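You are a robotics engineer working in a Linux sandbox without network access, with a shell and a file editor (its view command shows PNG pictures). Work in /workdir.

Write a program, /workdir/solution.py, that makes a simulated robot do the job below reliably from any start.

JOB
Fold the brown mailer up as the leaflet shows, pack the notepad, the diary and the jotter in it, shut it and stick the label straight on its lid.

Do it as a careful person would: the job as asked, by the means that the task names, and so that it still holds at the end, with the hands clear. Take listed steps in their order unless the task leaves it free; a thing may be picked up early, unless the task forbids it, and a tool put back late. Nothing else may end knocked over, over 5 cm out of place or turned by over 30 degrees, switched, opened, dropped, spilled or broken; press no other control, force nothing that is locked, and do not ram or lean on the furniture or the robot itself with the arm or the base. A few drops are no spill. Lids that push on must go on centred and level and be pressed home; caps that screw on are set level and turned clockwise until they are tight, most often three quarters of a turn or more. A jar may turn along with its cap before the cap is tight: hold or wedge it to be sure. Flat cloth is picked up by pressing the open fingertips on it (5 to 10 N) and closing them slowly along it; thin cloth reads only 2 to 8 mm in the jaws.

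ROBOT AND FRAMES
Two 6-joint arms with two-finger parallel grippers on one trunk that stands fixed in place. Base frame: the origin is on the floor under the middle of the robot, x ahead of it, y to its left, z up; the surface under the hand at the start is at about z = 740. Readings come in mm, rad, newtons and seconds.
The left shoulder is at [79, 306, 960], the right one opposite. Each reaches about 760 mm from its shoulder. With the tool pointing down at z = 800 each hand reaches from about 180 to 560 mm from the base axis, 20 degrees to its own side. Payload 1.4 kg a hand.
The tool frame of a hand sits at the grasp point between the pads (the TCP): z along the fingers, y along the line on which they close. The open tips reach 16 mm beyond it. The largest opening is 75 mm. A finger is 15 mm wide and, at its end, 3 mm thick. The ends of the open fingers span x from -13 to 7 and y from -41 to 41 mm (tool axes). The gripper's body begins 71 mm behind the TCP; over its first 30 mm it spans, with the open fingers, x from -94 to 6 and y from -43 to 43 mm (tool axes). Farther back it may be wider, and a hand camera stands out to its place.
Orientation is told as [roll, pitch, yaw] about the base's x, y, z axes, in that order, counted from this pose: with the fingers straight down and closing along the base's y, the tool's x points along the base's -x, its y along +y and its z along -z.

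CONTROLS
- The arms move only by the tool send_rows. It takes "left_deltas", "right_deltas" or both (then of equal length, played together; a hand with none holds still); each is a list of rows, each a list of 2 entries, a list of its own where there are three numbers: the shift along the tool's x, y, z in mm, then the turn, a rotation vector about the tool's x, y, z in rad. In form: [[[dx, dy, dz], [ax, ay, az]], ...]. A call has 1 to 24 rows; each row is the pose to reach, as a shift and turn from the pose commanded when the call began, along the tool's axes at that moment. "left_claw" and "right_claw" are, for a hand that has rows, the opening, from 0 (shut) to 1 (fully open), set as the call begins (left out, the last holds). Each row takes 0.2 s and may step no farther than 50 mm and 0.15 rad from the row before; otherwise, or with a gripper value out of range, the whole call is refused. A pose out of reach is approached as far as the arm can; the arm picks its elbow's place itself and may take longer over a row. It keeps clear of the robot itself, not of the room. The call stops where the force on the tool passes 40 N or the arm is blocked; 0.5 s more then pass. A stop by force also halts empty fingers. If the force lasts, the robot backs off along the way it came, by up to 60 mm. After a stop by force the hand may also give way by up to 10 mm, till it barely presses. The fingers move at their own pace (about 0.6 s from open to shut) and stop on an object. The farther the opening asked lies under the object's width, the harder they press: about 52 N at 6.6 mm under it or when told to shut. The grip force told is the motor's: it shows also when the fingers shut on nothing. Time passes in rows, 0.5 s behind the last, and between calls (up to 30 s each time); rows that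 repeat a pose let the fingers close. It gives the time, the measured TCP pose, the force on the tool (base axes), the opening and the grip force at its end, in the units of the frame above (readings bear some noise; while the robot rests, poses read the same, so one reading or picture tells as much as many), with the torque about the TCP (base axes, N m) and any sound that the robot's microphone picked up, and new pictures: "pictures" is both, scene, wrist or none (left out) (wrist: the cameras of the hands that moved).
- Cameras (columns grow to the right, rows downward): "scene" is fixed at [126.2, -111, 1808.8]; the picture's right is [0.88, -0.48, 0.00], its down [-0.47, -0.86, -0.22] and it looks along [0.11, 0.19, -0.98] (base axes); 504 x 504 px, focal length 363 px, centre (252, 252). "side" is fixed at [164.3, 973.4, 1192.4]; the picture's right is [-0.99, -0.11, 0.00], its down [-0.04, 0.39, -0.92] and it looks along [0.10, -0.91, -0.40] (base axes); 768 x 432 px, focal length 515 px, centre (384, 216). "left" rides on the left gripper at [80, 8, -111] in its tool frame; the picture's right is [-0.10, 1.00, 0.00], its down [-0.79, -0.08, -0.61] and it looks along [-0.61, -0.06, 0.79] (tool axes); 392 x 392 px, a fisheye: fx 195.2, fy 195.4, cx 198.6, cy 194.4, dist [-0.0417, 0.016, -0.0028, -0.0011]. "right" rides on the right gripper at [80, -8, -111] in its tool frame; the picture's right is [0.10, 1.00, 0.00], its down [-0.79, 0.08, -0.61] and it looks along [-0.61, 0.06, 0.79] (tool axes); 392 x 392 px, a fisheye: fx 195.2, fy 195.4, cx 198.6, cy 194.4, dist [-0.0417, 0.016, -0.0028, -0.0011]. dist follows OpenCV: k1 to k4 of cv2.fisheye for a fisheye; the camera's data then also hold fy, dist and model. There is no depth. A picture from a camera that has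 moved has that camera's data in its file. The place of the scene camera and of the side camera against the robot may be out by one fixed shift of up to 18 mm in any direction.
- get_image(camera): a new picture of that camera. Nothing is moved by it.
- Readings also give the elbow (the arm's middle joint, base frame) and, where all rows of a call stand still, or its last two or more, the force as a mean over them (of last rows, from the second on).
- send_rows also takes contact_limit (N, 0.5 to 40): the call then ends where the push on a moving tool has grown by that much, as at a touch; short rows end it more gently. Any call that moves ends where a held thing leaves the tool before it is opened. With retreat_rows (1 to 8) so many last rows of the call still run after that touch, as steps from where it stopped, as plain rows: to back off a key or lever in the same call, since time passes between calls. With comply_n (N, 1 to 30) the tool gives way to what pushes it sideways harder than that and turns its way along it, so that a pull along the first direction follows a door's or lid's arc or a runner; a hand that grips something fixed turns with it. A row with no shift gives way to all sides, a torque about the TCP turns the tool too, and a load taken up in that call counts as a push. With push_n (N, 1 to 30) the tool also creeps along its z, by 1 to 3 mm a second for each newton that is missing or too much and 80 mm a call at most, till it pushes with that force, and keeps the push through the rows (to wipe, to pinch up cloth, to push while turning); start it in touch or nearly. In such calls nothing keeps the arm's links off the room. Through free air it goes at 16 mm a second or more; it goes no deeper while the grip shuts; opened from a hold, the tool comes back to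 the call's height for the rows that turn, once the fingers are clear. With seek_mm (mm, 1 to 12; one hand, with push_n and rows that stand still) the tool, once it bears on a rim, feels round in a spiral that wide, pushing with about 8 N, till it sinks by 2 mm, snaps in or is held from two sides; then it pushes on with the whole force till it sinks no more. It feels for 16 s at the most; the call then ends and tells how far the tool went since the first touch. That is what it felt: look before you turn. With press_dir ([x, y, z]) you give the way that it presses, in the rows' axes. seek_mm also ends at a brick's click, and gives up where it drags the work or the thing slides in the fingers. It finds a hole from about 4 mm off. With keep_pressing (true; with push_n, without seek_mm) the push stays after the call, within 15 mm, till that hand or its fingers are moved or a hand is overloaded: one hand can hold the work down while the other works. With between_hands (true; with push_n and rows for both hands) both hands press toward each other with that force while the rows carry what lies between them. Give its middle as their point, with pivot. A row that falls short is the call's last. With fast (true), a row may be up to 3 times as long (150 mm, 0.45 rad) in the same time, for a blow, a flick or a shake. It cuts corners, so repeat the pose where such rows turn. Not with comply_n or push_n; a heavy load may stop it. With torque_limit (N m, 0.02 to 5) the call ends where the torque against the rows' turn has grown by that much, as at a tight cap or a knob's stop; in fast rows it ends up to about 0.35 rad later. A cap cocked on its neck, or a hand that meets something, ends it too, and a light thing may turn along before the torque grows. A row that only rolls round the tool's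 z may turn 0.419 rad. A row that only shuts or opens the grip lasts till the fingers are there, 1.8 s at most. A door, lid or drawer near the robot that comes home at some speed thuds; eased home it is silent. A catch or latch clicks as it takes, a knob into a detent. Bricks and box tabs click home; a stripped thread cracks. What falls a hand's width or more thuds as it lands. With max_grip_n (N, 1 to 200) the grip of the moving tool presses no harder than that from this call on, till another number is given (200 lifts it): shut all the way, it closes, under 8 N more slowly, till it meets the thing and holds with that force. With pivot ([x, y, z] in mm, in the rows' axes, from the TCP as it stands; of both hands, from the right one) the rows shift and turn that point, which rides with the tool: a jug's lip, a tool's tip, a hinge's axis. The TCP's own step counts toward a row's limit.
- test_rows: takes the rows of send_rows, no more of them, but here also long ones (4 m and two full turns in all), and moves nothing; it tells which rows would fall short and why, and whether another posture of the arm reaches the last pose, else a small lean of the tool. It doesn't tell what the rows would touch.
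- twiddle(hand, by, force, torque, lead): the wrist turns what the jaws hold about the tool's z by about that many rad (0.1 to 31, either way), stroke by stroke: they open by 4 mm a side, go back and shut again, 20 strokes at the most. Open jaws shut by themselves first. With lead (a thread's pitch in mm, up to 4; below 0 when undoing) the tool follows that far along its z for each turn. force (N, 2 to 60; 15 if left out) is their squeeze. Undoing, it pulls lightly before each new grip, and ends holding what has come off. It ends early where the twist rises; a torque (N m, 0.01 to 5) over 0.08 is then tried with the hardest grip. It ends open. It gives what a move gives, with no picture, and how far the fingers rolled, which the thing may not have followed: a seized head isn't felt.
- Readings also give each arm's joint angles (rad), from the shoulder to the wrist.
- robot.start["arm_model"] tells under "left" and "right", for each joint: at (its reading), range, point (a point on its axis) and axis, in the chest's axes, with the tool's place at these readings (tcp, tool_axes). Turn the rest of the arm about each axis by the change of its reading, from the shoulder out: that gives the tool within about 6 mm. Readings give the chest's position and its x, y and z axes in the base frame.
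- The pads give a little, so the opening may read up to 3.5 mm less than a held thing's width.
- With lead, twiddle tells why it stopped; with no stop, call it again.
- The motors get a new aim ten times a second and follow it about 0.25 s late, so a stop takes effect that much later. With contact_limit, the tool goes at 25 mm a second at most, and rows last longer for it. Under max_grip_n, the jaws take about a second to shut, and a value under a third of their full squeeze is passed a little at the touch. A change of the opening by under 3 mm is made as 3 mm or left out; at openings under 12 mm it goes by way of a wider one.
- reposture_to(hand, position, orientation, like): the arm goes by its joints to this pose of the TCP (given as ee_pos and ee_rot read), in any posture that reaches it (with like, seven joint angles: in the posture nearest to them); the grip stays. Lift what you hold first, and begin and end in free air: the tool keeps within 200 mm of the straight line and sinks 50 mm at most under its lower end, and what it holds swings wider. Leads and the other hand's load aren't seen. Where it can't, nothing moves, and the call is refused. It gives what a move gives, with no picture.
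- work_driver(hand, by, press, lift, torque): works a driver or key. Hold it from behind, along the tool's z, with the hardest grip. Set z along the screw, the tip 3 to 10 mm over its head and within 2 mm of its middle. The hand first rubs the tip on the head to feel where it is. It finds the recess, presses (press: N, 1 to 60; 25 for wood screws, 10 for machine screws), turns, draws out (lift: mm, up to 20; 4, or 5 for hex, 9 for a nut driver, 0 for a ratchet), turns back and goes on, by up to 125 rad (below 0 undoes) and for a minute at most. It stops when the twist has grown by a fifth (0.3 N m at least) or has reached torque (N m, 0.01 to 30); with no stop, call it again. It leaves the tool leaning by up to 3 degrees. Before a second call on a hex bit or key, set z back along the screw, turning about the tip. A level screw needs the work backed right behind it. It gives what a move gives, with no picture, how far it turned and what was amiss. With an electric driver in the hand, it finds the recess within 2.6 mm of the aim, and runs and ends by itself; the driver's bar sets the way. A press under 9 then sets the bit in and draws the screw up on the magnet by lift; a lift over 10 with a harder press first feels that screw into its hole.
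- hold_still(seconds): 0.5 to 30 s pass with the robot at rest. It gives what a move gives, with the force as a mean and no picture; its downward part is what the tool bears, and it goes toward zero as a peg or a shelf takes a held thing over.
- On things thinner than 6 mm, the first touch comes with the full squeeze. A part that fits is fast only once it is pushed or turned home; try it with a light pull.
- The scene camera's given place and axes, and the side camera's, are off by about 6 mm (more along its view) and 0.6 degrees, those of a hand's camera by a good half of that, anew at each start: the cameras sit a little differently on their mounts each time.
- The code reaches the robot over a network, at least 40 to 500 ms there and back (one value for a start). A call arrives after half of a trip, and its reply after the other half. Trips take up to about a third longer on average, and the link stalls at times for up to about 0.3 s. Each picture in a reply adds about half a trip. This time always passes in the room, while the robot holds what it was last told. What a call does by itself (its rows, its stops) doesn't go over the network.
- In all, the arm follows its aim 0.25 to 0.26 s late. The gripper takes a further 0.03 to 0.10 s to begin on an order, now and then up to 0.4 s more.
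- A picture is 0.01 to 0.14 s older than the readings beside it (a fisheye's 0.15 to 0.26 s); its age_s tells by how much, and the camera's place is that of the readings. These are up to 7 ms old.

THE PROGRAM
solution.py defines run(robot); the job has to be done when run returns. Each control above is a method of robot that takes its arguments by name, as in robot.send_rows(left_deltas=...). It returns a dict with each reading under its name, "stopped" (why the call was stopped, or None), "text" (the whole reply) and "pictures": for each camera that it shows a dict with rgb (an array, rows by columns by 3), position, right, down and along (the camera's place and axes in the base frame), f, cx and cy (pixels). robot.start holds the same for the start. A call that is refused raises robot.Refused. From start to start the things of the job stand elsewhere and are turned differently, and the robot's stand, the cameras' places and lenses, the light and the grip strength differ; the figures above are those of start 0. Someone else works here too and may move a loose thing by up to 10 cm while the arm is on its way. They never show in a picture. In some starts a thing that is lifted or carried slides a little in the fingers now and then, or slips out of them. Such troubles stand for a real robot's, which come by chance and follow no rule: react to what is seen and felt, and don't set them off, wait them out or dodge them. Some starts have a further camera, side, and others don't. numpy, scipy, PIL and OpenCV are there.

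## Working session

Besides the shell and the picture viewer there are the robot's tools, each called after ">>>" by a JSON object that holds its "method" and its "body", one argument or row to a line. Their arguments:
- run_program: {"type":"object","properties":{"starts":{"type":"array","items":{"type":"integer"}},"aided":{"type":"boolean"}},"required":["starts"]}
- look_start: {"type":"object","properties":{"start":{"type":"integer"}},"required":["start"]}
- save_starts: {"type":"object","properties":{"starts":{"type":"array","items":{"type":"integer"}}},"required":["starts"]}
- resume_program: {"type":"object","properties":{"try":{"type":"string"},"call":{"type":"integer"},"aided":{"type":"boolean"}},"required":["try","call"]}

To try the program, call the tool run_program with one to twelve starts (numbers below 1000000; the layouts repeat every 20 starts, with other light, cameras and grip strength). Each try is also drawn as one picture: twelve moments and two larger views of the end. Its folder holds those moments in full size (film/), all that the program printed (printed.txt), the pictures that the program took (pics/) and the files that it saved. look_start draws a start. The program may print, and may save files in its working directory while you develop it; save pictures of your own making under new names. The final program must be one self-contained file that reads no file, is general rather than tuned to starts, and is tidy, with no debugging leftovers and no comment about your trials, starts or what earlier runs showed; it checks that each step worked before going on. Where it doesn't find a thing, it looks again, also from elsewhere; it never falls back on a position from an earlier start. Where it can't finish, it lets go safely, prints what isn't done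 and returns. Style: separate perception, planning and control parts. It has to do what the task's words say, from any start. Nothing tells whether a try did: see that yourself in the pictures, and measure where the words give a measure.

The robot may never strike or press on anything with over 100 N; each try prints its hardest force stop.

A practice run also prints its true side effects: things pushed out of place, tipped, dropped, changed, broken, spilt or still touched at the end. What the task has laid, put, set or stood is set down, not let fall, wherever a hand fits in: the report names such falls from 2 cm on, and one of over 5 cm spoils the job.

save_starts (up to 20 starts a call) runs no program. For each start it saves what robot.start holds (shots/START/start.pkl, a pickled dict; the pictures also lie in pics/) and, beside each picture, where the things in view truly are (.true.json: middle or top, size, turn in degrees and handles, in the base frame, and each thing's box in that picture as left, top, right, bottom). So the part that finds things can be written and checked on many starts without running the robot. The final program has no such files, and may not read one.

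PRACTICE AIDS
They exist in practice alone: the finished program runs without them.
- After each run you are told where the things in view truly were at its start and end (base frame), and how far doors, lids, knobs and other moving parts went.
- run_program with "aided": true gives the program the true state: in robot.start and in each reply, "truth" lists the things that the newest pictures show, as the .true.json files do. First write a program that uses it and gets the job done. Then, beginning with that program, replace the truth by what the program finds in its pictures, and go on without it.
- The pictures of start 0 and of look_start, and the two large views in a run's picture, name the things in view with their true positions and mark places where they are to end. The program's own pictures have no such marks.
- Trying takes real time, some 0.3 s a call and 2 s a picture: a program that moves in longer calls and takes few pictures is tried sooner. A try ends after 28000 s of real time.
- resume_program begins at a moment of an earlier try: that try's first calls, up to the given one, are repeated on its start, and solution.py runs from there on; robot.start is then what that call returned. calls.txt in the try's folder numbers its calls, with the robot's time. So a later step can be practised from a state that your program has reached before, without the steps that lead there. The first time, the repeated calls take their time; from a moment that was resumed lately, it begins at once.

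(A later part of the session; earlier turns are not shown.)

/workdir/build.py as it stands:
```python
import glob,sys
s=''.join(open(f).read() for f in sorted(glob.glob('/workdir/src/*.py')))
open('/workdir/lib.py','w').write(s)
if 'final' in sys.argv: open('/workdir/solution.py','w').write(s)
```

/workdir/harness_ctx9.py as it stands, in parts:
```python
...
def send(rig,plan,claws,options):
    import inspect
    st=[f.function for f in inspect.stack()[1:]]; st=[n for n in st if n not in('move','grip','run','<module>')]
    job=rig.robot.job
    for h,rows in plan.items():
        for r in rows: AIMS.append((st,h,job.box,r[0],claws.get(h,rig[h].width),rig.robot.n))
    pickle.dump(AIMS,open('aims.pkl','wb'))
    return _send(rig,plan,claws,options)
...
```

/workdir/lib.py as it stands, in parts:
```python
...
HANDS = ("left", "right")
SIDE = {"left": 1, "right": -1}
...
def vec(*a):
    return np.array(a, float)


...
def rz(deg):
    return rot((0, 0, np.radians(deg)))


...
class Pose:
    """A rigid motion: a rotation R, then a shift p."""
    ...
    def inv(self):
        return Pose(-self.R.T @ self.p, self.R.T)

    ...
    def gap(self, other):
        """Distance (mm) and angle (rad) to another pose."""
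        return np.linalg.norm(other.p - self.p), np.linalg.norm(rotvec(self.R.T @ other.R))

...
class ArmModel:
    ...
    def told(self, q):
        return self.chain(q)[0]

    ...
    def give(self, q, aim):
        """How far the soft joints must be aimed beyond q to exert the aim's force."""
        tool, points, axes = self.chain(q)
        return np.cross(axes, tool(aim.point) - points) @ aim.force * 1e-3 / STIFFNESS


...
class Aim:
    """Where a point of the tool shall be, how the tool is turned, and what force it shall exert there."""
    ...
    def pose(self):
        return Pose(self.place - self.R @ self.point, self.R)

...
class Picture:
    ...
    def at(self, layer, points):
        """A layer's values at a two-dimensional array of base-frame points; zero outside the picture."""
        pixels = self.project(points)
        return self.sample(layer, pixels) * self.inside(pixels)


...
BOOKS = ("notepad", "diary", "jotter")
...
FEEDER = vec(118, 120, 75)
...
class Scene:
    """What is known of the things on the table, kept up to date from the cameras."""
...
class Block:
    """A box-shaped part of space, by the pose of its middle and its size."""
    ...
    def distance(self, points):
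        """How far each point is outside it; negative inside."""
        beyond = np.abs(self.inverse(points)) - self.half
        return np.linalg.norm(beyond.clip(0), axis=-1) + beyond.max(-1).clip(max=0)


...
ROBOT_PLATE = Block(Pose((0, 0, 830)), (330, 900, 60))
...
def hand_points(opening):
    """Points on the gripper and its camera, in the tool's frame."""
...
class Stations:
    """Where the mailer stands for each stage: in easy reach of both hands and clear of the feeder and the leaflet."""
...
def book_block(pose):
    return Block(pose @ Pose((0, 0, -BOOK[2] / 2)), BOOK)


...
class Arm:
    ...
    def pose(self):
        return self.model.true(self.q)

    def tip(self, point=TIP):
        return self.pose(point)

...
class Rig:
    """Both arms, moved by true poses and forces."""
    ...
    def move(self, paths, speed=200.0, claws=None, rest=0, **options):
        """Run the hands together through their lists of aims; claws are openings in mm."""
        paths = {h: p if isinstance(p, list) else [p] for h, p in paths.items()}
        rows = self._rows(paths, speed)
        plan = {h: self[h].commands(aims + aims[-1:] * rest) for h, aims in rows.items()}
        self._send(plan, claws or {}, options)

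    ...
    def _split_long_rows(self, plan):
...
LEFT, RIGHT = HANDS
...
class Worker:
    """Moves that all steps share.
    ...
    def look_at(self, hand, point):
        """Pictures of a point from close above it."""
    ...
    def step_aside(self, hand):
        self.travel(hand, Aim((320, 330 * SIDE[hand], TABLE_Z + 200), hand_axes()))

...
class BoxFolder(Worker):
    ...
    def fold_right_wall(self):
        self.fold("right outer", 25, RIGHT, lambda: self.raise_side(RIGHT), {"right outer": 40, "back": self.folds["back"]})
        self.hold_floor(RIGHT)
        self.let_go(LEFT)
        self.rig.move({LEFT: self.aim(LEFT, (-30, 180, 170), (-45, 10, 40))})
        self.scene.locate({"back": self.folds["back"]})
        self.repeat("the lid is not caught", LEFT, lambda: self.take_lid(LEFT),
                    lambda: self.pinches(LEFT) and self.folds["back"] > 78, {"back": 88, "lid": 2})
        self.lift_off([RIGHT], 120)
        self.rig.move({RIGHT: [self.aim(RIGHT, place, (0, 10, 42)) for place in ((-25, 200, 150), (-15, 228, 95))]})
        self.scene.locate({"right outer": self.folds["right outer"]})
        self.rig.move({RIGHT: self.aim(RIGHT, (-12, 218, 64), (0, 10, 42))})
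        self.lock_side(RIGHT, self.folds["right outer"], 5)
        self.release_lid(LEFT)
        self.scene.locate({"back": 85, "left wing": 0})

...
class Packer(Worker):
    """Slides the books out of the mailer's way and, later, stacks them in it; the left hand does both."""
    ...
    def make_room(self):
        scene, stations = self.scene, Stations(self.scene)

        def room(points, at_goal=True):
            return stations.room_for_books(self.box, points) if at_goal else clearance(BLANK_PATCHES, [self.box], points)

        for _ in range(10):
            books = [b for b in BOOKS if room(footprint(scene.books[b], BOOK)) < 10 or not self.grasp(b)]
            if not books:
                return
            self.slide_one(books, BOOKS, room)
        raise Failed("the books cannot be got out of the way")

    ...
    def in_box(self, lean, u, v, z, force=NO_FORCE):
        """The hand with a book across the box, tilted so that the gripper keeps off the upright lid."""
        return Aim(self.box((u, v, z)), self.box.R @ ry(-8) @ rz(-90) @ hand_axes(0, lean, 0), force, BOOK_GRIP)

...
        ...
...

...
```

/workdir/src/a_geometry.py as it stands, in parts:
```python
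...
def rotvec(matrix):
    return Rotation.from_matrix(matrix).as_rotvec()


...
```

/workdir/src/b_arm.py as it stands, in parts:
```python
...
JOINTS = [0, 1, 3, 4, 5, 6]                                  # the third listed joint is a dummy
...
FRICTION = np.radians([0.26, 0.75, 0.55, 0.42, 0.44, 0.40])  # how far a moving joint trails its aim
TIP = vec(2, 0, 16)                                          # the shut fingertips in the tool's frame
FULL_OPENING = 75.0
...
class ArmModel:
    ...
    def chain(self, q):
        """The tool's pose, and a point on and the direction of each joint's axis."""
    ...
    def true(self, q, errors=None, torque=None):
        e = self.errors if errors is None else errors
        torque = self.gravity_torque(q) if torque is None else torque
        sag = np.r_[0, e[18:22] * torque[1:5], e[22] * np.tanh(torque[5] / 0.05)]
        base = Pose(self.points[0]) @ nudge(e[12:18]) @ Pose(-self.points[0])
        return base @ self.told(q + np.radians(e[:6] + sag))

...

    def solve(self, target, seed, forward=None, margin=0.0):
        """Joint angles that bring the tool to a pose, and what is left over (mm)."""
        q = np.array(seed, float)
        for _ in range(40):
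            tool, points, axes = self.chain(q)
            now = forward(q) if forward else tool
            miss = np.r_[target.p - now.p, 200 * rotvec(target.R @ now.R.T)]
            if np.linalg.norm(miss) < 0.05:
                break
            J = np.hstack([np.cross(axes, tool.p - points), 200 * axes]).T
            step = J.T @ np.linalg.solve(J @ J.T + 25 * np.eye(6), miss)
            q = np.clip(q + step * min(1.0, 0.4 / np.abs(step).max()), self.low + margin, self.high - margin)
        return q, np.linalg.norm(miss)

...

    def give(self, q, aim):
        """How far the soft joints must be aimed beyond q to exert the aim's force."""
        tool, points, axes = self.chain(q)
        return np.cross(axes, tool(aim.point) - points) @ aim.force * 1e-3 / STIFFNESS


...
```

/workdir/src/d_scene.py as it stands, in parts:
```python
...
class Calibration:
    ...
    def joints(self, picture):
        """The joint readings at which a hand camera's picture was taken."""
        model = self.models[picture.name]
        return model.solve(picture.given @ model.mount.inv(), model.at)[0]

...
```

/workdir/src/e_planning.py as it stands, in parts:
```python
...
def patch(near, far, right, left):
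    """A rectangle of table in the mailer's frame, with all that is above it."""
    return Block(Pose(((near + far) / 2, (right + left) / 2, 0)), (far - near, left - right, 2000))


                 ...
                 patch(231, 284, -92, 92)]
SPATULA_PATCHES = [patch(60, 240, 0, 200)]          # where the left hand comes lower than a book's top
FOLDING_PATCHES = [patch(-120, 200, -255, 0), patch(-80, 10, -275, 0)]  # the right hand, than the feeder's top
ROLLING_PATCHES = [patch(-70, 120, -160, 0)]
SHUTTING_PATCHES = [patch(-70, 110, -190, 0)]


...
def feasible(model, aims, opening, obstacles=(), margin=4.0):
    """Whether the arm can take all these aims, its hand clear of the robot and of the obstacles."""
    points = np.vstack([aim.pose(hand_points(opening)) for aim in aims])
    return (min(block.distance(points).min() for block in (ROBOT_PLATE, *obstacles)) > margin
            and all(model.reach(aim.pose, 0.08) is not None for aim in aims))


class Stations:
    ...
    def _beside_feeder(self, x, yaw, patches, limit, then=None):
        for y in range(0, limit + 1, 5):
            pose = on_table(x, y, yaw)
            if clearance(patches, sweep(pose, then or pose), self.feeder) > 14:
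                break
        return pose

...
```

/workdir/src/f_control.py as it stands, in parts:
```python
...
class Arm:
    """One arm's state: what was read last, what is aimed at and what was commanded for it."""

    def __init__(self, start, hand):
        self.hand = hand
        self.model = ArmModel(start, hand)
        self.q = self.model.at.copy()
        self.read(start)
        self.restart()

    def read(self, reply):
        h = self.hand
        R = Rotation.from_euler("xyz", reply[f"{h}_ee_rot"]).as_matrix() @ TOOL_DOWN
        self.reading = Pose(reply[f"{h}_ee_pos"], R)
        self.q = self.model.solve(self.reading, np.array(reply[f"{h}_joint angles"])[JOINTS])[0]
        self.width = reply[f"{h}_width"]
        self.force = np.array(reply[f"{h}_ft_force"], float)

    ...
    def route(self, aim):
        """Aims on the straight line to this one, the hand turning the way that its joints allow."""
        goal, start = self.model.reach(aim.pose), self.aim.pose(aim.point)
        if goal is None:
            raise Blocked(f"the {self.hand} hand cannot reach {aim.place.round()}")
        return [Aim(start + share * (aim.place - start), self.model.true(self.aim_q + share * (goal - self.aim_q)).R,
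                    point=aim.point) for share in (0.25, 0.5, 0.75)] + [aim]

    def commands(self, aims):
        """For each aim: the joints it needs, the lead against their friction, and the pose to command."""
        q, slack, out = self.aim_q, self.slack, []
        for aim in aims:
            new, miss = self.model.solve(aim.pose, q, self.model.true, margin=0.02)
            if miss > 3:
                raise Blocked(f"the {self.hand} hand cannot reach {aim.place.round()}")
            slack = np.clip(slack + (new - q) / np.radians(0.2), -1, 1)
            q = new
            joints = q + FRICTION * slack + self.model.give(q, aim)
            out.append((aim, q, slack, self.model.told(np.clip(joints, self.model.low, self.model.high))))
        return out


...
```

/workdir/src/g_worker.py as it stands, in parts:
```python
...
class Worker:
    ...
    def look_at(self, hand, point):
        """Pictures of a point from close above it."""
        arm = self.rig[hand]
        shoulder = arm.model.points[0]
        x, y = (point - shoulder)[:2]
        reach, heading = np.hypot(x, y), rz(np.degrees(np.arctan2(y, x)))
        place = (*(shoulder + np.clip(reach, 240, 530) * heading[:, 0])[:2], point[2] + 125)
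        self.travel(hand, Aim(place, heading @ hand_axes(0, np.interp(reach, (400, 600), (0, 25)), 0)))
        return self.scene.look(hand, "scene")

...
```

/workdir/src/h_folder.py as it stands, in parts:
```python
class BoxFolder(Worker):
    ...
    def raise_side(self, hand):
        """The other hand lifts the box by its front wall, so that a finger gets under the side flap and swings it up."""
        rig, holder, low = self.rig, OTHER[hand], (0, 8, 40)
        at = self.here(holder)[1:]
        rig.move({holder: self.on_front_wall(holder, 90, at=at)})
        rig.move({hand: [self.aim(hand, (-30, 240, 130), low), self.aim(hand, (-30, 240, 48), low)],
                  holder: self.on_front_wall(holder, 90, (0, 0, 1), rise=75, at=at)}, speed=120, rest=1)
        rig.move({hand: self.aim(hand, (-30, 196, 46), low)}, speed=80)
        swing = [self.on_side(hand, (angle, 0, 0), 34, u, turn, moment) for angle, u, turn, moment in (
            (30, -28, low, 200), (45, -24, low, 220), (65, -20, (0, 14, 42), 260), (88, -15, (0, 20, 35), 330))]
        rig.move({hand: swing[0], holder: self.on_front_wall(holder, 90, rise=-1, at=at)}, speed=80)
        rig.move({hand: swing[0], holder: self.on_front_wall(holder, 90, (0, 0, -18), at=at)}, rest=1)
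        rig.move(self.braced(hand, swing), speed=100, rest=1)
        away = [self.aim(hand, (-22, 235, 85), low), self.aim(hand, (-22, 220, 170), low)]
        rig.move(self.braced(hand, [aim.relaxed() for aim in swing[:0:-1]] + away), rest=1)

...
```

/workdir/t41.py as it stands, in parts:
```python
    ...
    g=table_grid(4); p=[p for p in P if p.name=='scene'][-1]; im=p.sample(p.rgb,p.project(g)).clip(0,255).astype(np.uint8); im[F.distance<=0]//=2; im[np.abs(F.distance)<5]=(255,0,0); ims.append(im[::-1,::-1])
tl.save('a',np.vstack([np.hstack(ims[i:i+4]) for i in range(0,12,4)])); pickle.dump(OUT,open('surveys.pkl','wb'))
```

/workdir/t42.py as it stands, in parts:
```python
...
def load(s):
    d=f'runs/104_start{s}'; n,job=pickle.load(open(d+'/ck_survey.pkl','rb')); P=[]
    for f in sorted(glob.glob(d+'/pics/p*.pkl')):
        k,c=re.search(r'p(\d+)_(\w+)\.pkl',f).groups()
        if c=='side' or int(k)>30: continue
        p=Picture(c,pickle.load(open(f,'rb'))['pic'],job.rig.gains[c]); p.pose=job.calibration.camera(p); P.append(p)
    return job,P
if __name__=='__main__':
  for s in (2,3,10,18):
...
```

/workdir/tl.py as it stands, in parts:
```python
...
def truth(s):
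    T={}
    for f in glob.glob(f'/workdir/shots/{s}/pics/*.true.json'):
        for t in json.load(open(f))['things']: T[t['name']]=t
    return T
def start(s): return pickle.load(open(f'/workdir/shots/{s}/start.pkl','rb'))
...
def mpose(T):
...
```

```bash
    def set_down(self):
        """After a stop: put a book that is still held down below the hand, and clear the hand."""
        rig, arm = self.rig, self.rig[LEFT]
        with suppress(Blocked):
            if abs(arm.width - BOOK[1]) < 6:
                rig.move({LEFT: arm.aim.shifted((0, 0, TABLE_Z + 2 - arm.aim.place[2]))}, speed=25, contact_limit=8)
        with suppress(Blocked):
            rig.grip(LEFT, 68)
        self.back_off(LEFT)

    def lies_packed(self, book, layer):
        inside = table_grid(6, (-24, 25), (-40, 41), CARD + BOOK[2] * (layer + 1))
        picture = self.scene.look(LEFT)[0]
        seen = picture.at(cover(picture, book), self.box(inside)).mean()
        self.rig.move({LEFT: self.in_box(0, -25, 215, 130)})
        return seen > 0.3
E
cat > src/j_lid.py <<'E'


class LidCloser(Worker):
    """Folds the lid's tuck flap and wings and shuts the lid with all three inside."""

    def fold_flaps(self):
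        self.scene.locate({"lid": self.folds["lid"]})
        self.repeat("the lid is not caught", LEFT, lambda: self.pinch_lid(LEFT), lambda: self.pinches(LEFT))
        self.fold("tuck", 72, RIGHT, lambda: self.fold_tuck(RIGHT), {"tuck": 88})
        for hand in (RIGHT, LEFT):
            self.repeat(f"the {hand} wing does not fold", hand, lambda: self.fold_wing(hand), lambda: self.pinches(hand, 2))
            self.folds[f"{hand} wing"] = 172.0
            self.leave_lid(OTHER[hand])
        self.leave_lid(LEFT)
        self.scene.locate({"left wing": 102, "right wing": 102, "tuck": 88, "lid": 1})

    def shut(self):
        def attempt():
            self.hold_rim(LEFT)
            self.swing_lid_down(RIGHT)
            self.let_go(LEFT, 0, 60)

        self.fold("lid", 82, RIGHT, attempt, {"lid": 90})

    def at_lid_edge(self, hand, u, v, force=NO_FORCE, opening=0.0, z=103):
        """The fork from the side at the upright lid, closing along u."""
        aim = self.aim(hand, (u, v, z), (0, 0, 56), force, fingertip(opening))
        aim.R = aim.R @ rz(SIDE[hand] * 90)
        return aim

    def pinch_lid(self, hand):
        rig = self.rig
        self.travel(hand, self.at_lid_edge(hand, 20, 200, z=170), claws={hand: 40})
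        rig.move({hand: [self.at_lid_edge(hand, 55, 165, z=140), self.at_lid_edge(hand, 58, 78, z=112)]}, speed=120)
        rig.grip(hand, 0, 5, max_grip_n=200)
        rig.move({hand: self.at_lid_edge(hand, 58, 78, (0, 0, -12), z=112)}, rest=1)

    def fold_tuck(self, hand):
        """Crease the tuck flap, swing it over with one finger, then squeeze it flat on the lid."""
        rig, hinge, opening = self.rig, vec(59, 0, 173.5), 64

        def at(u, z, force=NO_FORCE, point=TIP):
            return self.aim(hand, (u, -5, z), (-90, 0, 45), force, point)

        def on(angle, push, gap, radius):
            backward, _, radial = ry(-angle).T
            u, _, z = hinge + radius * radial + gap * backward
            return at(u, z, -push * backward, fingertip(-opening))

        def held(angle, radius=20):
            return self.aim(hand, hinge + (0, -5, radius), (-90, 0, 32), frame=self.box @ about(hinge, ry(-angle)))

        self.travel(hand, self.aim(hand, (20, 150, 230), (-90, 10, 50)), claws={hand: 45})
        if self.folds["tuck"] < 25:
            rig.move({hand: self.aim(hand, (50, 40, 245), (-90, 5, 45))})
            rig.move({hand: held(0)}, speed=100)
            rig.grip(hand, 0, 4, max_grip_n=200)
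            rig.move({hand: [held(angle) for angle in (30, 60, 82)]}, rest=1)
            rig.move({hand: held(45)})
            rig.grip(hand, 30, 2)
        rig.move({hand: [held(45, 70), self.by(hand, on(45, 0, 25, 34), (0, 10, 25))]}, claws={hand: opening})
        rig.move(self.braced(hand, [on(*step) for step in (
            (45, 0, 14, 34), (50, 3, 4, 34), (75, 7, 3, 32), (100, 7.5, 2, 30), (125, 7.5, 2, 30))]), speed=60, rest=1)
        rig.move(self.braced(hand, [at(56, 143, (0, 0, -2))]), claws={hand: 0}, rest=5, max_grip_n=200)
        rig.move({hand: [at(40, 150), at(36, 170), at(38, 215)]}, claws={hand: opening}, speed=120, rest=1)

    def fold_wing(self, hand):
        """Swing the wing round with one finger, then squeeze it flat on the lid and keep hold of both."""
        rig, opening = self.rig, 64

        def on(angle, push, gap):
            backward, radial, _ = rz(angle).T
            u, v, _ = vec(59, 97.5, 0) + 31 * radial + gap * backward
            return self.at_lid_edge(hand, u, v, -push * backward, -opening)

        rig.move({hand: [self.at_lid_edge(hand, u, 168, opening=-opening, z=z) for u, z in ((40, 150), (80, 125))]},
                 claws={hand: opening})
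        rig.move({hand: self.at_lid_edge(hand, 80, 126, opening=-opening)}, speed=120)
        rig.move(self.braced(hand, [on(*step) for step in (
            (0, 0, 8), (25, 2, 5), (50, 2.5, 4), (75, 3, 3), (100, 3, 2), (125, 3, 2), (140, 3, 2))]), speed=80, rest=1)
        rig.move(self.braced(hand, [self.at_lid_edge(hand, 56, 72)]), claws={hand: 0}, rest=5, max_grip_n=200)
        rig.move({hand: self.at_lid_edge(hand, 56, 72, (0, 0, -8))}, rest=1)

    def leave_lid(self, hand):
        self.rig.move({hand: self.rig[hand].aim.relaxed()})
        self.rig.move({hand: [self.at_lid_edge(hand, 42, 78), self.at_lid_edge(hand, 38, 100, z=108),
                              self.at_lid_edge(hand, 38, 165, z=135)]}, claws={hand: 64}, speed=120)

    def hold_rim(self, hand):
        self.rig.move({hand: [self.aim(hand, (10, 170, 130), (0, 0, 60)), self.aim(hand, (15, 103, 90), (0, 0, 64))]},
                      claws={hand: 0})
        self.hold(hand, (15, 102, 64), (0, 0, 64), 18)

    def swing_lid_down(self, hand):
        """The fork's rear finger swings the lid down while its front finger steers the tuck flap in."""
        rig, wide, narrow = self.rig, FULL_OPENING, 54

        def at(u, z, opening, force=NO_FORCE):
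            return self.aim(hand, (u, 10, z), (-90, 0, 25), force, fingertip(opening))

        def on(angle, radius, moment, gap=2.0):
            backward, _, radial = ry(-angle).T
            u, _, z = vec(59, 0, 59.5) + radius * radial + gap * backward
            return at(u, z, wide, -moment / radius * backward)

        rig.move({hand: [self.aim(hand, (40, 150, 230), (-90, 0, 40)), at(72, 200, wide)]}, claws={hand: wide})
        rig.move({hand: on(0, 92, 0, 12)}, speed=120)
        rig.move(self.braced(hand, [on(*step) for step in ((3, 92, 150, 6), (15, 88, 280, 3), (30, 82, 300), (48, 68, 300))]),
                 speed=80, rest=1)
        rig.move(self.braced(hand, [at(12, 103, narrow, (3, 0, -4))]), claws={hand: narrow}, rest=2)
        rig.move(self.braced(hand, [at(13, 93, narrow, (4, 0, -6)), at(8, 82, narrow, (3, 0, -9)),
                                    at(2, 70, narrow, (0, 0, -10))]), speed=50, rest=1)
        rig.move(self.braced(hand, [at(-5, 70, wide, (-2, 0, -8))]), claws={hand: wide}, rest=1)
        rig.move(self.braced(hand, [at(-8, 61, wide, (-2, 0, -8)), at(-8, 61, wide, (-2, 0, -22))]), speed=50, rest=1)
        self.lift_off([hand], 90)
E
cat > src/k_label.py <<'E'


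class Labeller(Worker):
    """Takes the label off its feeder with the right hand and sticks it on the lid."""

    def stick(self):
        for _ in range(3):
            self.sight()
            plan = plan_label(self.rig[RIGHT].model, self.scene)
            if not plan:
                raise Failed("the label is out of reach")
            hold, station = plan
            if not self.stands_at(station):
                self.repeat("the mailer does not slide into place", LEFT, lambda: self.drag([station], LABEL_PLACE.p[2]),
                            lambda: self.stands_at(station))
            self.take(hold)
            self.lay(hold)
            self.dab()
            return

    def sight(self):
        """Find the label again, from close above it."""
        scene = self.scene
        for _ in range(4):
            pictures = self.look_at(RIGHT, scene.label.p)
            rough = find_label(pictures) or scene.label
            found, drop = fit_rectangle(pictures[:1], [paleness(pictures[0])], rough, LABEL)
            moved = np.linalg.norm(found.p - scene.label.p) > 20
            scene.label = found
            if drop > 0.6 and not moved:
                return
        raise Failed("the label is not found")

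    def take(self, hold):
        """Bring one finger under the label's overhanging end and close on it while rising."""
        rig, label = self.rig, self.scene.label
        self.travel(RIGHT, hold.aim(label, -60, 40, 40), claws={RIGHT: 40})
        rig.move({RIGHT: hold.aim(label, -54, -16, 40)}, speed=100)
        rig.move({RIGHT: hold.aim(label, -31, -16, 40)}, speed=60, rest=1)
        rig.move({RIGHT: hold.aim(label, -30, -4, 16)}, claws={RIGHT: 16}, rest=2, max_grip_n=30)
        rig.move({RIGHT: hold.aim(label, -31, 3)}, claws={RIGHT: 0}, rest=4)
        rig.move({RIGHT: [hold.aim(label, -33, 22), hold.aim(label, -40, 70)]}, speed=60)

    def lay(self, hold):
        """Lower the label onto the lid, far end first, and let it go while the left hand holds it down."""
        rig, turn = self.rig, (-30, 0, 35)
        self.travel(LEFT, self.aim(LEFT, (20, 90, 120), turn), claws={LEFT: 0})
        self.travel(RIGHT, hold.aim(self.box @ LABEL_PLACE, -12, 85))
        self.scene.locate()
        place = self.box @ LABEL_PLACE
        rig.move({RIGHT: hold.aim(place, -9, 64)}, speed=80, rest=1)
        rig.move({RIGHT: [hold.aim(place, *step) for step in ((-9, 52), (-14, 40), (-22, 25), (-28, 12), (-30, 7))]},
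                 speed=40, rest=1)
        spot = LABEL_PLACE((20, 0, 0))
        rig.move({LEFT: self.aim(LEFT, spot + (0, 0, 40), turn)})
        self.hold(LEFT, spot, turn, 8)
        rig.move({RIGHT: hold.aim(place, -30, 6, 14)}, claws={RIGHT: 14}, rest=2)
        rig.move({RIGHT: [hold.aim(place, -45, 6, 14), hold.aim(place, -70, 10, 14)]}, speed=30, rest=1)
        rig.move({RIGHT: hold.aim(place, -60, 80, 14)})
        self.step_aside(RIGHT)
        self.lift_off([LEFT], 15)

    def dab(self):
        """Press the label down from end to end."""
        for u in (0, -18, -36, 36):
            spot = LABEL_PLACE((u, 0, 0))
            self.rig.move({LEFT: self.aim(LEFT, spot + (0, 0, 15), (0, 0, 20))}, claws={LEFT: 0})
            self.hold(LEFT, spot, (0, 0, 20), 6)
            self.lift_off([LEFT], 15)
        self.lift_off([LEFT], 90)
E
cat > src/l_run.py <<'E'


# =============================================================================
# The job
# =============================================================================

STEPS = (("find the things", Surveyor, Surveyor.survey),
         ("slide the books out of the way", Packer, Packer.make_room),
         ("lay the blank straight", BoxFolder, BoxFolder.place_blank),
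         ("raise the back wall", BoxFolder, BoxFolder.raise_back_wall),
         ("raise the front wall", BoxFolder, BoxFolder.raise_front_wall),
         ("fold the ears in", BoxFolder, BoxFolder.fold_ears),
         ("fold the right wall", BoxFolder, BoxFolder.fold_right_wall),
         ("fold the left wall", BoxFolder, BoxFolder.fold_left_wall),
         ("pack the books", Packer, Packer.pack),
         ("fold the lid's flaps", LidCloser, LidCloser.fold_flaps),
         ("shut the lid", LidCloser, LidCloser.shut),
         ("stick the label on", Labeller, Labeller.stick))


def run(robot):
    rig = Rig(robot)
    scene = Scene(rig)
    for index, (_, worker, step) in enumerate(STEPS):
        try:
            step(worker(rig, scene))
        except (Failed, robot.Refused) as trouble:
            print(f"Stopped: {trouble}.")
            print("Not done:", "; ".join(name for name, _, _ in STEPS[index:]) + ".")
            break
    else:
        print("The mailer is folded, packed, shut and labelled.")
    for hand in HANDS:
        with suppress(robot.Refused):
            Worker(rig, scene).back_off(hand)
E
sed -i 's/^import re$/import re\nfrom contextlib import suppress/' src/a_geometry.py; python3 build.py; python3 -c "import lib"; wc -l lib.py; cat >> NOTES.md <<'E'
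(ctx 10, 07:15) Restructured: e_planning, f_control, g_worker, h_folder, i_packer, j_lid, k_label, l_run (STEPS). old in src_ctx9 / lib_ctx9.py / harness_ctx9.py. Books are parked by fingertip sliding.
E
```

```text
2030 lib.py
```

```bash
cd /workdir; cat > dry.py <<'E'
"""offline dry run: ideal world, real planning + kinematics"""
import sys,pickle,inspect,time,tl,lib
from lib import *
np.set_printoptions(precision=0,suppress=True,linewidth=200)
SURV=pickle.load(open('surveys.pkl','rb'))
class Flat:
    def __init__(s,y0): s.y0=y0
    def room(s,p): return np.minimum(np.minimum(660-p[...,0],s.y0+540-p[...,1]),p[...,0]-200)
class FRobot:
    def __init__(s,st): s.start=st
LOG=[]
def names(): return [f.function for f in inspect.stack(0)[2:] if f.function not in('move','grip','<lambda>','repeat','fold','attempt','travel','touch','hold','press','lift_off','one','<module>','<genexpr>','<listcomp>')]
def send(rig,plan,claws,options):
    plan=rig._split_long_rows(plan); nm=names(); rig.calls=getattr(rig,'calls',0)+1+len(next(iter(plan.values())))//25
    for h,rows in plan.items():
        a=rig[h]
        if h in claws: a.width=56 if claws[h]==0 and nm[0]=='fetch' else claws[h]
        for r in rows: LOG.append((nm,h,r,a.width,dict(rig.scene.books),rig.scene.box))
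        a.aim,a.aim_q,a.slack,a.command=rows[-1]; a.q=a.aim_q
    if nm[0]=='lock_side': rig.clicks+=1
Rig._send=send
def locate(s,expected=None): s.folds={**s.folds,**(expected or {})}; s.rig.looks+=1
Scene.locate=locate; Scene.look=lambda s,*c:[None]
Worker.pinches=lambda s,h,n=1:True
def psight(s,b,p=None):
    if not p: s.look_at(LEFT,s.scene.books[b].p)
    return True
Packer.sight=psight
def packed(s,b,l):
    s.rig.move({LEFT: s.in_box(0, -25, 215, 130)}); s.scene.books[b]=Pose((9999,0,0)); return True
Packer.lies_packed=packed
Labeller.sight=lambda s:s.look_at(RIGHT,s.scene.label.p)
Labeller.held_label=lambda s,hold:Pose()
Labeller.check=lambda s:None
_rep=Worker.repeat
def rep(s,what,hand,act,done,expected=None,tries=3): act(); s.scene.locate(expected)
Worker.repeat=rep
def world(k,jit=None):
    T=tl.truth(k); st=tl.start(k); rig=Rig(FRobot(st)); sc=Scene(rig); rig.scene=sc; rig.looks=0
    sc.box=tl.mpose(T); sc.label=Pose(T['label']['centre'],rz(T['label']['yaw']+90)); sc.label.p[2]=815
    sc.books={b:Pose((*T[b]['centre'][:2],756),rz(T[b]['yaw'])) for b in BOOKS}
    sc.table=SURV[k][3] if k in SURV else Flat(sc.box.p[1])
    w=Worker(rig,sc)
    for h in HANDS: w.step_aside(h)
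    return rig,sc
def one(k,verbose=False,only=None):
    LOG.clear(); rig,sc=world(k); S=Stations(sc); f=lambda P:f'({P.p[0]:.0f},{P.p[1]:.0f})'; b0=dict(sc.books); t0=time.time()
    out=[f'{k}: A{f(S.raising)} B{f(S.folding)} R{f(S.rolling)} P{f(S.packing)}']
    for name,W,step in STEPS[1:]:
        if only and step.__name__ not in only: continue
        try: step(W(rig,sc))
        except Failed as e:
            import traceback; out.append(f'FAIL {[t.name for t in traceback.extract_tb(e.__traceback__)][1:4]} {e}')
            for h in HANDS: rig[h].q=rig[h].model.at.copy(); rig[h].aim_q=rig[h].q.copy(); rig[h].aim=Aim(rig[h].tip(),rig[h].pose.R); rig[h].command=rig[h].model.told(rig[h].q)
        if step.__name__=='make_room': out.append('slid '+' '.join(f'{b[0]}{f(b0[b])}>{f(sc.books[b])}' for b in BOOKS if sc.books[b] is not b0[b]))
    out.append(f'end{f(sc.box)}/{sc.box.yaw:.0f}')
    F=Block(sc.feeder,FEEDER); bad={}
    def note(k,v): bad[k]=min(bad.get(k,99),v)
    for nm,h,(aim,q,sl,cmd),w,books,box in LOG:
        m=rig[h].model; P=aim.pose(DENSE(w)); n=nm[0]+h[0].upper()
        if h==RIGHT and nm[0]!='take' and (d:=F.distance(P).min())<8: note(n+':feeder',d)
        if h==LEFT and nm[0] not in('fetch','stow','slide','slide_one') and (d:=min(book_block(b).distance(P).min() for b in books.values()))<5: note(n+':book',d)
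        c=cmd((85,8*SIDE[h],-118))
        if 778<c[2]<866 and c[0]<186 and abs(c[1])<470: note(n+':camx',c[0]-181)
        if (d:=ROBOT_PLATE.distance(P).min())<4: note(n+':plate',d)
        j=q+m.give(q,aim); mar=np.degrees(np.minimum(j-m.low,m.high-j))
        if mar.min()<2: note(n+f':J{mar.argmin()+1}',mar.min())
        low=P[P[:,2]<860]
        if len(low) and (d:=sc.table.room(low[low[:,0]>560]-np.outer(low[low[:,0]>560,2]-740,(0.25,0,0))).min(initial=99))<0 and h==RIGHT and nm[0] in('fold_ear','raise_side','lock_side') and k in SURV: note(n+':leaf',d)
    print(' '.join(out),'|',' '.join(f'{k}={v:.0f}' for k,v in bad.items()),f'[{rig.calls} calls {rig.looks} looks {time.time()-t0:.0f}s]',flush=True)
    return rig,sc
_D={}
def DENSE(w):
    w=round(w)
    if w not in _D:
        P=hand_points(w); F=P[:32].reshape(8,4,3); o=[0,1,3,4,5,6,7,2,0]
        _D[w]=np.vstack([P]+[F[a]+(F[b]-F[a])*s for a,b in zip(o,o[1:]) for s in (.25,.5,.75)])
    return _D[w]
if __name__=='__main__':
    for k in map(int,sys.argv[1:]): one(k)
E
(python3 dry.py 15 0 1 2 3 4 5 6 7 8 > o1 2>&1 &) ; python3 dry.py 9 10 11 12 13 14 16 17 18 19 > o2 2>&1; sleep 8; cat o1 o2
```

```text
15: A(335,0) B(390,55) R(400,0) P(360,0) slid n(342,322)>(330,345) j(472,270)>(525,330) FAIL ['stick', '<lambda>', 'look_at'] the right hand cannot reach [ 506. -268.  940.] end(360,0)/0 |  [228 calls 34 looks 10s]
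0: A(335,50) B(390,100) R(400,0) P(360,15) slid n(237,468)>(270,465) d(304,347)>(390,405) j(506,322)>(525,390) end(400,15)/0 | raise_sideR:feeder=6 [284 calls 36 looks 12s]
1: A(335,0) B(390,0) R(400,0) P(360,0) slid n(590,138)>(525,420) j(435,228)>(435,315) end(360,0)/0 | swing_lid_upL:book=1 [269 calls 35 looks 13s]
2: A(335,0) B(390,0) R(400,0) P(360,0) slid d(430,302)>(480,330) j(638,253)>(525,450) end(360,0)/0 |  [268 calls 35 looks 12s]
3: A(335,130) B(390,150) R(400,20) P(360,80) slid j(511,375)>(510,435) FAIL ['raise_back_wall', 'fold', 'rep'] the right hand cannot reach [504.  95. 790.] FAIL ['fold_right_wall', 'rep', '<lambda>'] the left hand cannot reach [432. 354. 910.] FAIL ['fold_left_wall'] a side wall has sprung open FAIL ['fold_flaps', 'rep', '<lambda>'] the left hand cannot reach [380. 280. 910.] end(360,80)/20 |  [199 calls 25 looks 8s]
4: A(335,0) B(390,85) R(400,0) P(360,0) slid d(557,352)>(495,405) j(635,451)>(525,525) FAIL ['stick', '<lambda>', 'look_at'] the right hand cannot reach [ 559. -234.  940.] end(360,0)/0 |  [228 calls 34 looks 11s]
5: A(315,20) B(390,60) R(400,0) P(360,0) slid n(252,469)>(270,480) end(360,0)/0 | takeR:plate=3 [259 calls 35 looks 10s]
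6: A(335,100) B(390,150) R(400,35) P(360,65) slid n(228,411)>(285,435) j(546,340)>(525,480) FAIL ['raise_back_wall', 'fold', 'rep'] the right hand cannot reach [489.  67. 799.] FAIL ['fold_right_wall', 'rep', '<lambda>'] the left hand cannot reach [432. 354. 910.] FAIL ['fold_left_wall'] a side wall has sprung open end(360,65)/0 | pinch_lidL:J6=1 [243 calls 31 looks 12s]
7: A(335,5) B(390,50) R(400,0) P(360,0) slid n(542,285)>(525,345) d(421,236)>(435,465) end(360,0)/20 | raise_sideR:feeder=7 [275 calls 36 looks 12s]
8: A(335,0) B(390,0) R(400,0) P(360,0) slid n(329,241)>(300,300) j(629,169)>(525,450) FAIL ['place_blank', 'rep', '<lambda>'] the left hand cannot reach [461.  28. 813.] FAIL ['raise_back_wall', 'fold', 'rep'] the left hand cannot reach [495.  84. 869.] FAIL ['raise_front_wall', 'fold', 'rep'] the left hand cannot reach [525. 108. 910.] FAIL ['fold_ears', 'fold', 'rep'] the left hand cannot reach [527.  95. 851.] FAIL ['fold_right_wall', 'fold', 'rep'] the left hand cannot reach [417.  73. 964.] FAIL ['fold_left_wall'] a side wall has sprung open FAIL ['stick', '<lambda>', 'look_at'] the right hand cannot reach [ 554. -349.  940.] end(360,0)/0 | slideL:camx=-0 [134 calls 14 looks 6s]
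9: A(335,0) B(390,5) R(400,0) P(360,0) slid d(471,402)>(360,420) j(633,285)>(525,360) end(360,0)/0 | swing_lid_upL:book=2 [269 calls 35 looks 13s]
10: A(330,0) B(390,5) R(400,0) P(360,0) slid d(220,232)>(285,300) j(486,165)>(270,495) end(360,0)/0 | swing_lid_upL:book=5 raise_sideR:feeder=4 [269 calls 35 looks 11s]
11: A(335,0) B(390,0) R(400,0) P(360,0) slid n(530,156)>(525,285) d(258,266)>(285,300) end(360,0)/20 |  [276 calls 36 looks 14s]
12: A(305,0) B(390,0) R(400,0) P(360,0) slid n(219,289)>(285,300) d(435,223)>(390,375) j(569,172)>(525,330) end(360,0)/0 | catch_front_wallR:plate=3 [277 calls 35 looks 14s]
13: A(335,5) B(390,60) R(400,0) P(360,0) slid d(345,317)>(270,345) j(448,310)>(480,345) end(400,0)/0 | raise_sideR:feeder=7 [276 calls 36 looks 13s]
14: A(335,80) B(390,125) R(400,10) P(360,40) slid n(290,380)>(285,420) d(402,365)>(405,435) j(539,346)>(525,420) end(360,40)/0 | take_lidL:J4=1 release_lidL:J4=1 [277 calls 35 looks 12s]
16: A(335,0) B(390,0) R(400,0) P(360,0) slid n(423,223)>(330,300) j(595,145)>(525,285) end(360,0)/20 |  [275 calls 36 looks 17s]
17: A(335,85) B(390,135) R(400,20) P(360,50) slid n(314,399)>(315,435) j(627,350)>(480,585) FAIL ['fold_right_wall', 'rep', '<lambda>'] the left hand cannot reach [432. 339. 910.] FAIL ['fold_left_wall'] a side wall has sprung open end(360,50)/0 |  [253 calls 32 looks 37s]
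18: A(335,0) B(390,5) R(400,0) P(360,0) slid d(506,238)>(525,285) FAIL ['stick', '<lambda>', 'look_at'] the right hand cannot reach [ 589. -321.  940.] end(360,0)/0 |  [220 calls 34 looks 8s]
19: A(335,35) B(390,80) R(400,0) P(360,0) slid j(518,335)>(525,360) end(400,0)/0 | raise_sideR:feeder=6 [266 calls 36 looks 10s]
```

```bash
cd /workdir; python3 - <<'E'
f='src/b_arm.py'; s=open(f).read()
i=s.index('    def solve('); j=s.index('    def give(')
s=s[:i]+'''    def solve(self, target, seed, forward=None, margin=0.0, point=(0, 0, 0), weight=200.0):
        """Joint angles that bring the tool nearest to a pose; a turn of one rad counts as `weight` mm at `point`."""
        q, low, high = np.array(seed, float), self.low + margin, self.high - margin
        for _ in range(40):
            tool, points, axes = self.chain(q)
            now = forward(q) if forward else tool
            miss = np.r_[target(point) - now(point), weight * rotvec(target.R @ now.R.T)]
            J = np.hstack([np.cross(axes, tool(point) - points), weight * axes]).T
            pull = J.T @ miss
            J = J * ~((q <= low) & (pull < 0) | (q >= high) & (pull > 0))
            step = J.T @ np.linalg.solve(J @ J.T + 25 * np.eye(6), miss)
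            if np.abs(step).max() < 1e-4:
                break
            q = np.clip(q + step * min(1.0, 0.4 / np.abs(step).max()), low, high)
        return q

    def follow(self, aim, seed, leeway):
        """Joint angles for an aim, the hand turned by up to `leeway` (rad) if need be; None if there are none."""
        for weight in (200.0, 30.0):
            q = self.solve(aim.pose, seed, self.true, JOINT_MARGIN, aim.point, weight)
            shift, turn = Pose(self.true(q)(aim.point), self.true(q).R).gap(Pose(aim.place, aim.R))
            if shift < (0.3 if weight > 100 else 2.0) and turn < leeway:
                return q
        return None

    def reach(self, aim, leeway=0.03):
        """The same, from whichever posture it takes."""
        heading = np.arctan2(*(aim.place - self.points[0])[1::-1])
        seeds = [self.solve(aim.pose, (heading, 0.4, 1.6, 1.0, 1.57, roll), margin=JOINT_MARGIN) for roll in (-1.0, 1.0)]
        return self.follow(aim, min(seeds, key=lambda q: np.dot(self.told(q).gap(aim.pose), (1, 200))), leeway)

'''+s[j:]
s=s.replace("TIP = vec(2","JOINT_MARGIN = vec(0.03, 0.03, 0.25, 0.03, 0.03, 0.03)       # rad kept from the ends of the ranges\nTIP = vec(2")
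open(f,'w').write(s)
f='src/f_control.py'; s=open(f).read()
s=s.replace('np.array(reply[f"{h}_joint angles"])[JOINTS])[0]','np.array(reply[f"{h}_joint angles"])[JOINTS])')
s=s.replace('self.model.reach(aim.pose), self','self.model.reach(aim, self.LEEWAY), self')
s=s.replace('''            new, miss = self.model.solve(aim.pose, q, self.model.true, margin=0.02)
            if miss > 3:''','''            new = self.model.follow(aim, q, self.LEEWAY)
            if new is None:''')
s=s.replace('''commanded for it."""

    def __init__''','''commanded for it."""

    LEEWAY = 0.35       # rad by which the hand may be turned otherwise than aimed, at the edge of its reach

    def __init__''')
open(f,'w').write(s)
f='src/d_scene.py'; s=open(f).read()
s=s.replace('model.mount.inv(), model.at)[0]','model.mount.inv(), model.at)')
open(f,'w').write(s)
f='src/e_planning.py'; s=open(f).read()
s=s.replace('model.reach(aim.pose, 0.08) is not None','model.reach(aim) is not None')
open(f,'w').write(s)
f='src/g_worker.py'; s=open(f).read()
s=s.replace('np.interp(reach, (400, 600), (0, 25))','np.interp(reach, (340, 530), (0, 38))')
open(f,'w').write(s)
E
python3 build.py; cat > t43.py <<'E'
from dry import *
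rig,sc=one(2)
E={}
for nm,h,(aim,q,sl,cmd),w,books,box in LOG:
    if h==RIGHT and nm[-1] not in ('stick','place_blank'):
        P=box.inv()(aim.pose(DENSE(w))); P=P[(P[:,2]<80)&(P[:,1]<-120)]
        if len(P): E.setdefault(nm[0],[]).append(P)
for n,P in E.items():
    P=np.vstack(P); print(n,[(u,int(-P[(P[:,0]>=u)&(P[:,0]<u+30),1].min())) for u in range(-210,280,30) if ((P[:,0]>=u)&(P[:,0]<u+30)).any()])
E
python3 t43.py
```

```text
2: A(335,0) B(390,0) R(400,0) P(360,0) slid d(430,302)>(480,330) j(638,253)>(525,450) end(360,0)/0 |  [268 calls 35 looks 14s]
pry_wing [(180, 121)]
swing_lid_up [(-120, 151), (-60, 141)]
overfold_front_wall [(-30, 231), (30, 231), (60, 127)]
fold_ears [(-30, 231), (30, 231), (60, 127)]
fold_ear [(-120, 158), (-90, 197), (-60, 237), (-30, 255), (0, 241), (30, 245), (60, 247), (90, 250), (120, 251), (150, 254), (180, 242)]
raise_side [(-60, 291), (-30, 266), (0, 284)]
hold_floor [(-90, 124), (-30, 122)]
take_lid [(-90, 124), (-30, 122)]
fold_right_wall [(-90, 124), (-30, 246), (0, 240)]
lock_side [(-180, 132), (-60, 155), (-30, 233), (0, 228)]
under_flap [(-180, 131), (-60, 144), (-30, 137), (0, 138)]
carry [(-60, 123), (-30, 120)]
let_go [(-60, 128), (-30, 135), (0, 131)]
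```

```bash
cd /workdir; python3 - <<'E'
f='src/e_planning.py'; s=open(f).read()
s=s.replace('''SPATULA_PATCHES = [patch(60, 240, 0, 200)]          # where the left hand comes lower than a book's top
FOLDING_PATCHES = [patch(-120, 200, -255, 0), patch(-80, 10, -275, 0)]  # the right hand, than the feeder's top
ROLLING_PATCHES = [patch(-70, 120, -160, 0)]
SHUTTING_PATCHES = [patch(-70, 110, -190, 0)]
''','''# Where the left hand comes lower than a book's top, and where the right hand comes lower than the feeder's.
SPATULA_PATCHES = [patch(60, 240, 0, 215)]
FOLDING_PATCHES = [patch(-120, 0, -160, 0), patch(-85, 0, -200, 0), patch(-55, 25, -283, 0), patch(0, 195, -252, 0)]
BOX_PATCHES = [patch(-70, 120, -160, 0)]
''').replace('ROLLING_PATCHES','BOX_PATCHES').replace('SHUTTING_PATCHES','BOX_PATCHES').replace('self.feeder) > 14:','self.feeder) > 12:')
open(f,'w').write(s)
f='src/h_folder.py'; s=open(f).read()
s=s.replace('OTHER[hand], (0, 8, 40)\n','OTHER[hand], (0, 8, 37)\n').replace('(0, 14, 42), 260','(0, 14, 40), 260')
open(f,'w').write(s)
f='dry.py'; s=open(f).read()
s=s.replace("P=aim.pose(DENSE(w)); n=nm[0]+h[0].upper()","TP=m.true(q); P=TP(DENSE(w)); n=nm[0]+h[0].upper()\n        if (d:=np.degrees(TP.gap(aim.pose)[1]))>3: note(n+':dev',-d)")
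s=s.replace("if mar.min()<2:","if mar.min()<0:")
open(f,'w').write(s)
E
python3 build.py; cat > dryall <<'E'
#!/bin/bash
cd /workdir; python3 dry.py 0 1 2 3 4 5 6 7 8 9 > o1 2>&1 &
python3 dry.py 10 11 12 13 14 15 16 17 18 19 > o2 2>&1; wait; cat o1 o2 | sed -E 's/\[[0-9]+ calls.*//'
E
chmod +x dryall; ./dryall
```

```text
0: A(335,50) B(390,105) R(400,0) P(360,0) slid n(237,468)>(270,465) d(304,347)>(405,420) j(506,322)>(525,435) end(400,0)/0 |  
1: A(335,0) B(390,0) R(400,0) P(360,0) slid n(590,138)>(510,435) d(588,274)>(525,330) j(435,228)>(405,315) end(360,0)/0 |  
2: A(335,0) B(390,0) R(400,0) P(360,0) slid d(430,302)>(480,330) j(638,253)>(525,450) end(360,0)/0 |  
3: A(335,125) B(390,95) R(400,15) P(360,55) slid j(511,375)>(510,435) end(400,55)/0 | pry_wingR:dev=-3 
4: A(335,0) B(390,80) R(400,0) P(360,0) slid d(557,352)>(495,405) j(635,451)>(525,525) end(360,0)/0 |  
5: A(315,20) B(390,50) R(400,0) P(360,0) slid n(252,469)>(270,480) end(360,0)/0 | takeR:plate=3 
6: A(335,100) B(390,150) R(400,35) P(360,35) slid n(228,411)>(285,435) j(546,340)>(525,480) FAIL ['fold_right_wall', 'rep', '<lambda>'] the left hand cannot reach [534. 319. 812.] FAIL ['fold_left_wall'] a side wall has sprung open end(360,35)/0 | take_lidL:dev=-3 
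7: A(335,0) B(390,60) R(400,0) P(360,0) slid n(542,285)>(525,360) d(421,236)>(435,465) end(400,0)/0 |  
8: A(335,0) B(390,0) R(400,0) P(360,0) slid n(329,241)>(300,300) j(629,169)>(525,450) end(360,0)/0 | slideL:camx=-0 
9: A(335,0) B(390,5) R(400,0) P(360,0) slid n(482,272)>(390,315) j(633,285)>(525,300) end(400,0)/0 |  
10: A(330,0) B(390,10) R(400,0) P(360,0) slid n(499,280)>(495,315) d(220,232)>(285,300) j(486,165)>(330,435) end(360,0)/0 | raise_sideR:feeder=7 
11: A(335,0) B(390,0) R(400,0) P(360,0) slid n(530,156)>(525,285) d(258,266)>(285,300) end(360,0)/20 |  
12: A(305,0) B(390,0) R(400,0) P(360,0) slid n(219,289)>(285,300) d(435,223)>(390,375) j(569,172)>(525,330) end(360,0)/0 | catch_front_wallR:plate=3 
13: A(335,5) B(390,70) R(400,0) P(360,0) slid d(345,317)>(270,345) j(448,310)>(465,375) end(400,0)/0 |  
14: A(335,75) B(390,135) R(400,10) P(360,10) slid n(290,380)>(285,435) d(402,365)>(405,450) j(539,346)>(525,450) FAIL ['fold_right_wall', 'rep', '<lambda>'] the left hand cannot reach [533. 323. 812.] FAIL ['fold_left_wall'] a side wall has sprung open end(360,10)/0 |  
15: A(335,0) B(390,50) R(400,0) P(360,0) slid n(342,322)>(345,345) j(472,270)>(270,435) end(360,0)/0 |  
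16: A(335,0) B(390,0) R(400,0) P(360,0) slid n(423,223)>(330,300) j(595,145)>(525,285) end(360,0)/20 |  
17: A(335,80) B(390,140) R(400,20) P(360,15) slid n(314,399)>(300,435) j(627,350)>(495,585) FAIL ['fold_right_wall', 'rep', '<lambda>'] the left hand cannot reach [511. 336. 832.] FAIL ['fold_left_wall'] a side wall has sprung open end(360,15)/0 |  
18: A(335,0) B(390,0) R(400,0) P(360,0) slid d(506,238)>(420,435) end(360,0)/0 |  
19: A(335,30) B(390,90) R(400,0) P(360,0) slid j(518,335)>(525,390) end(400,0)/0 |  
```

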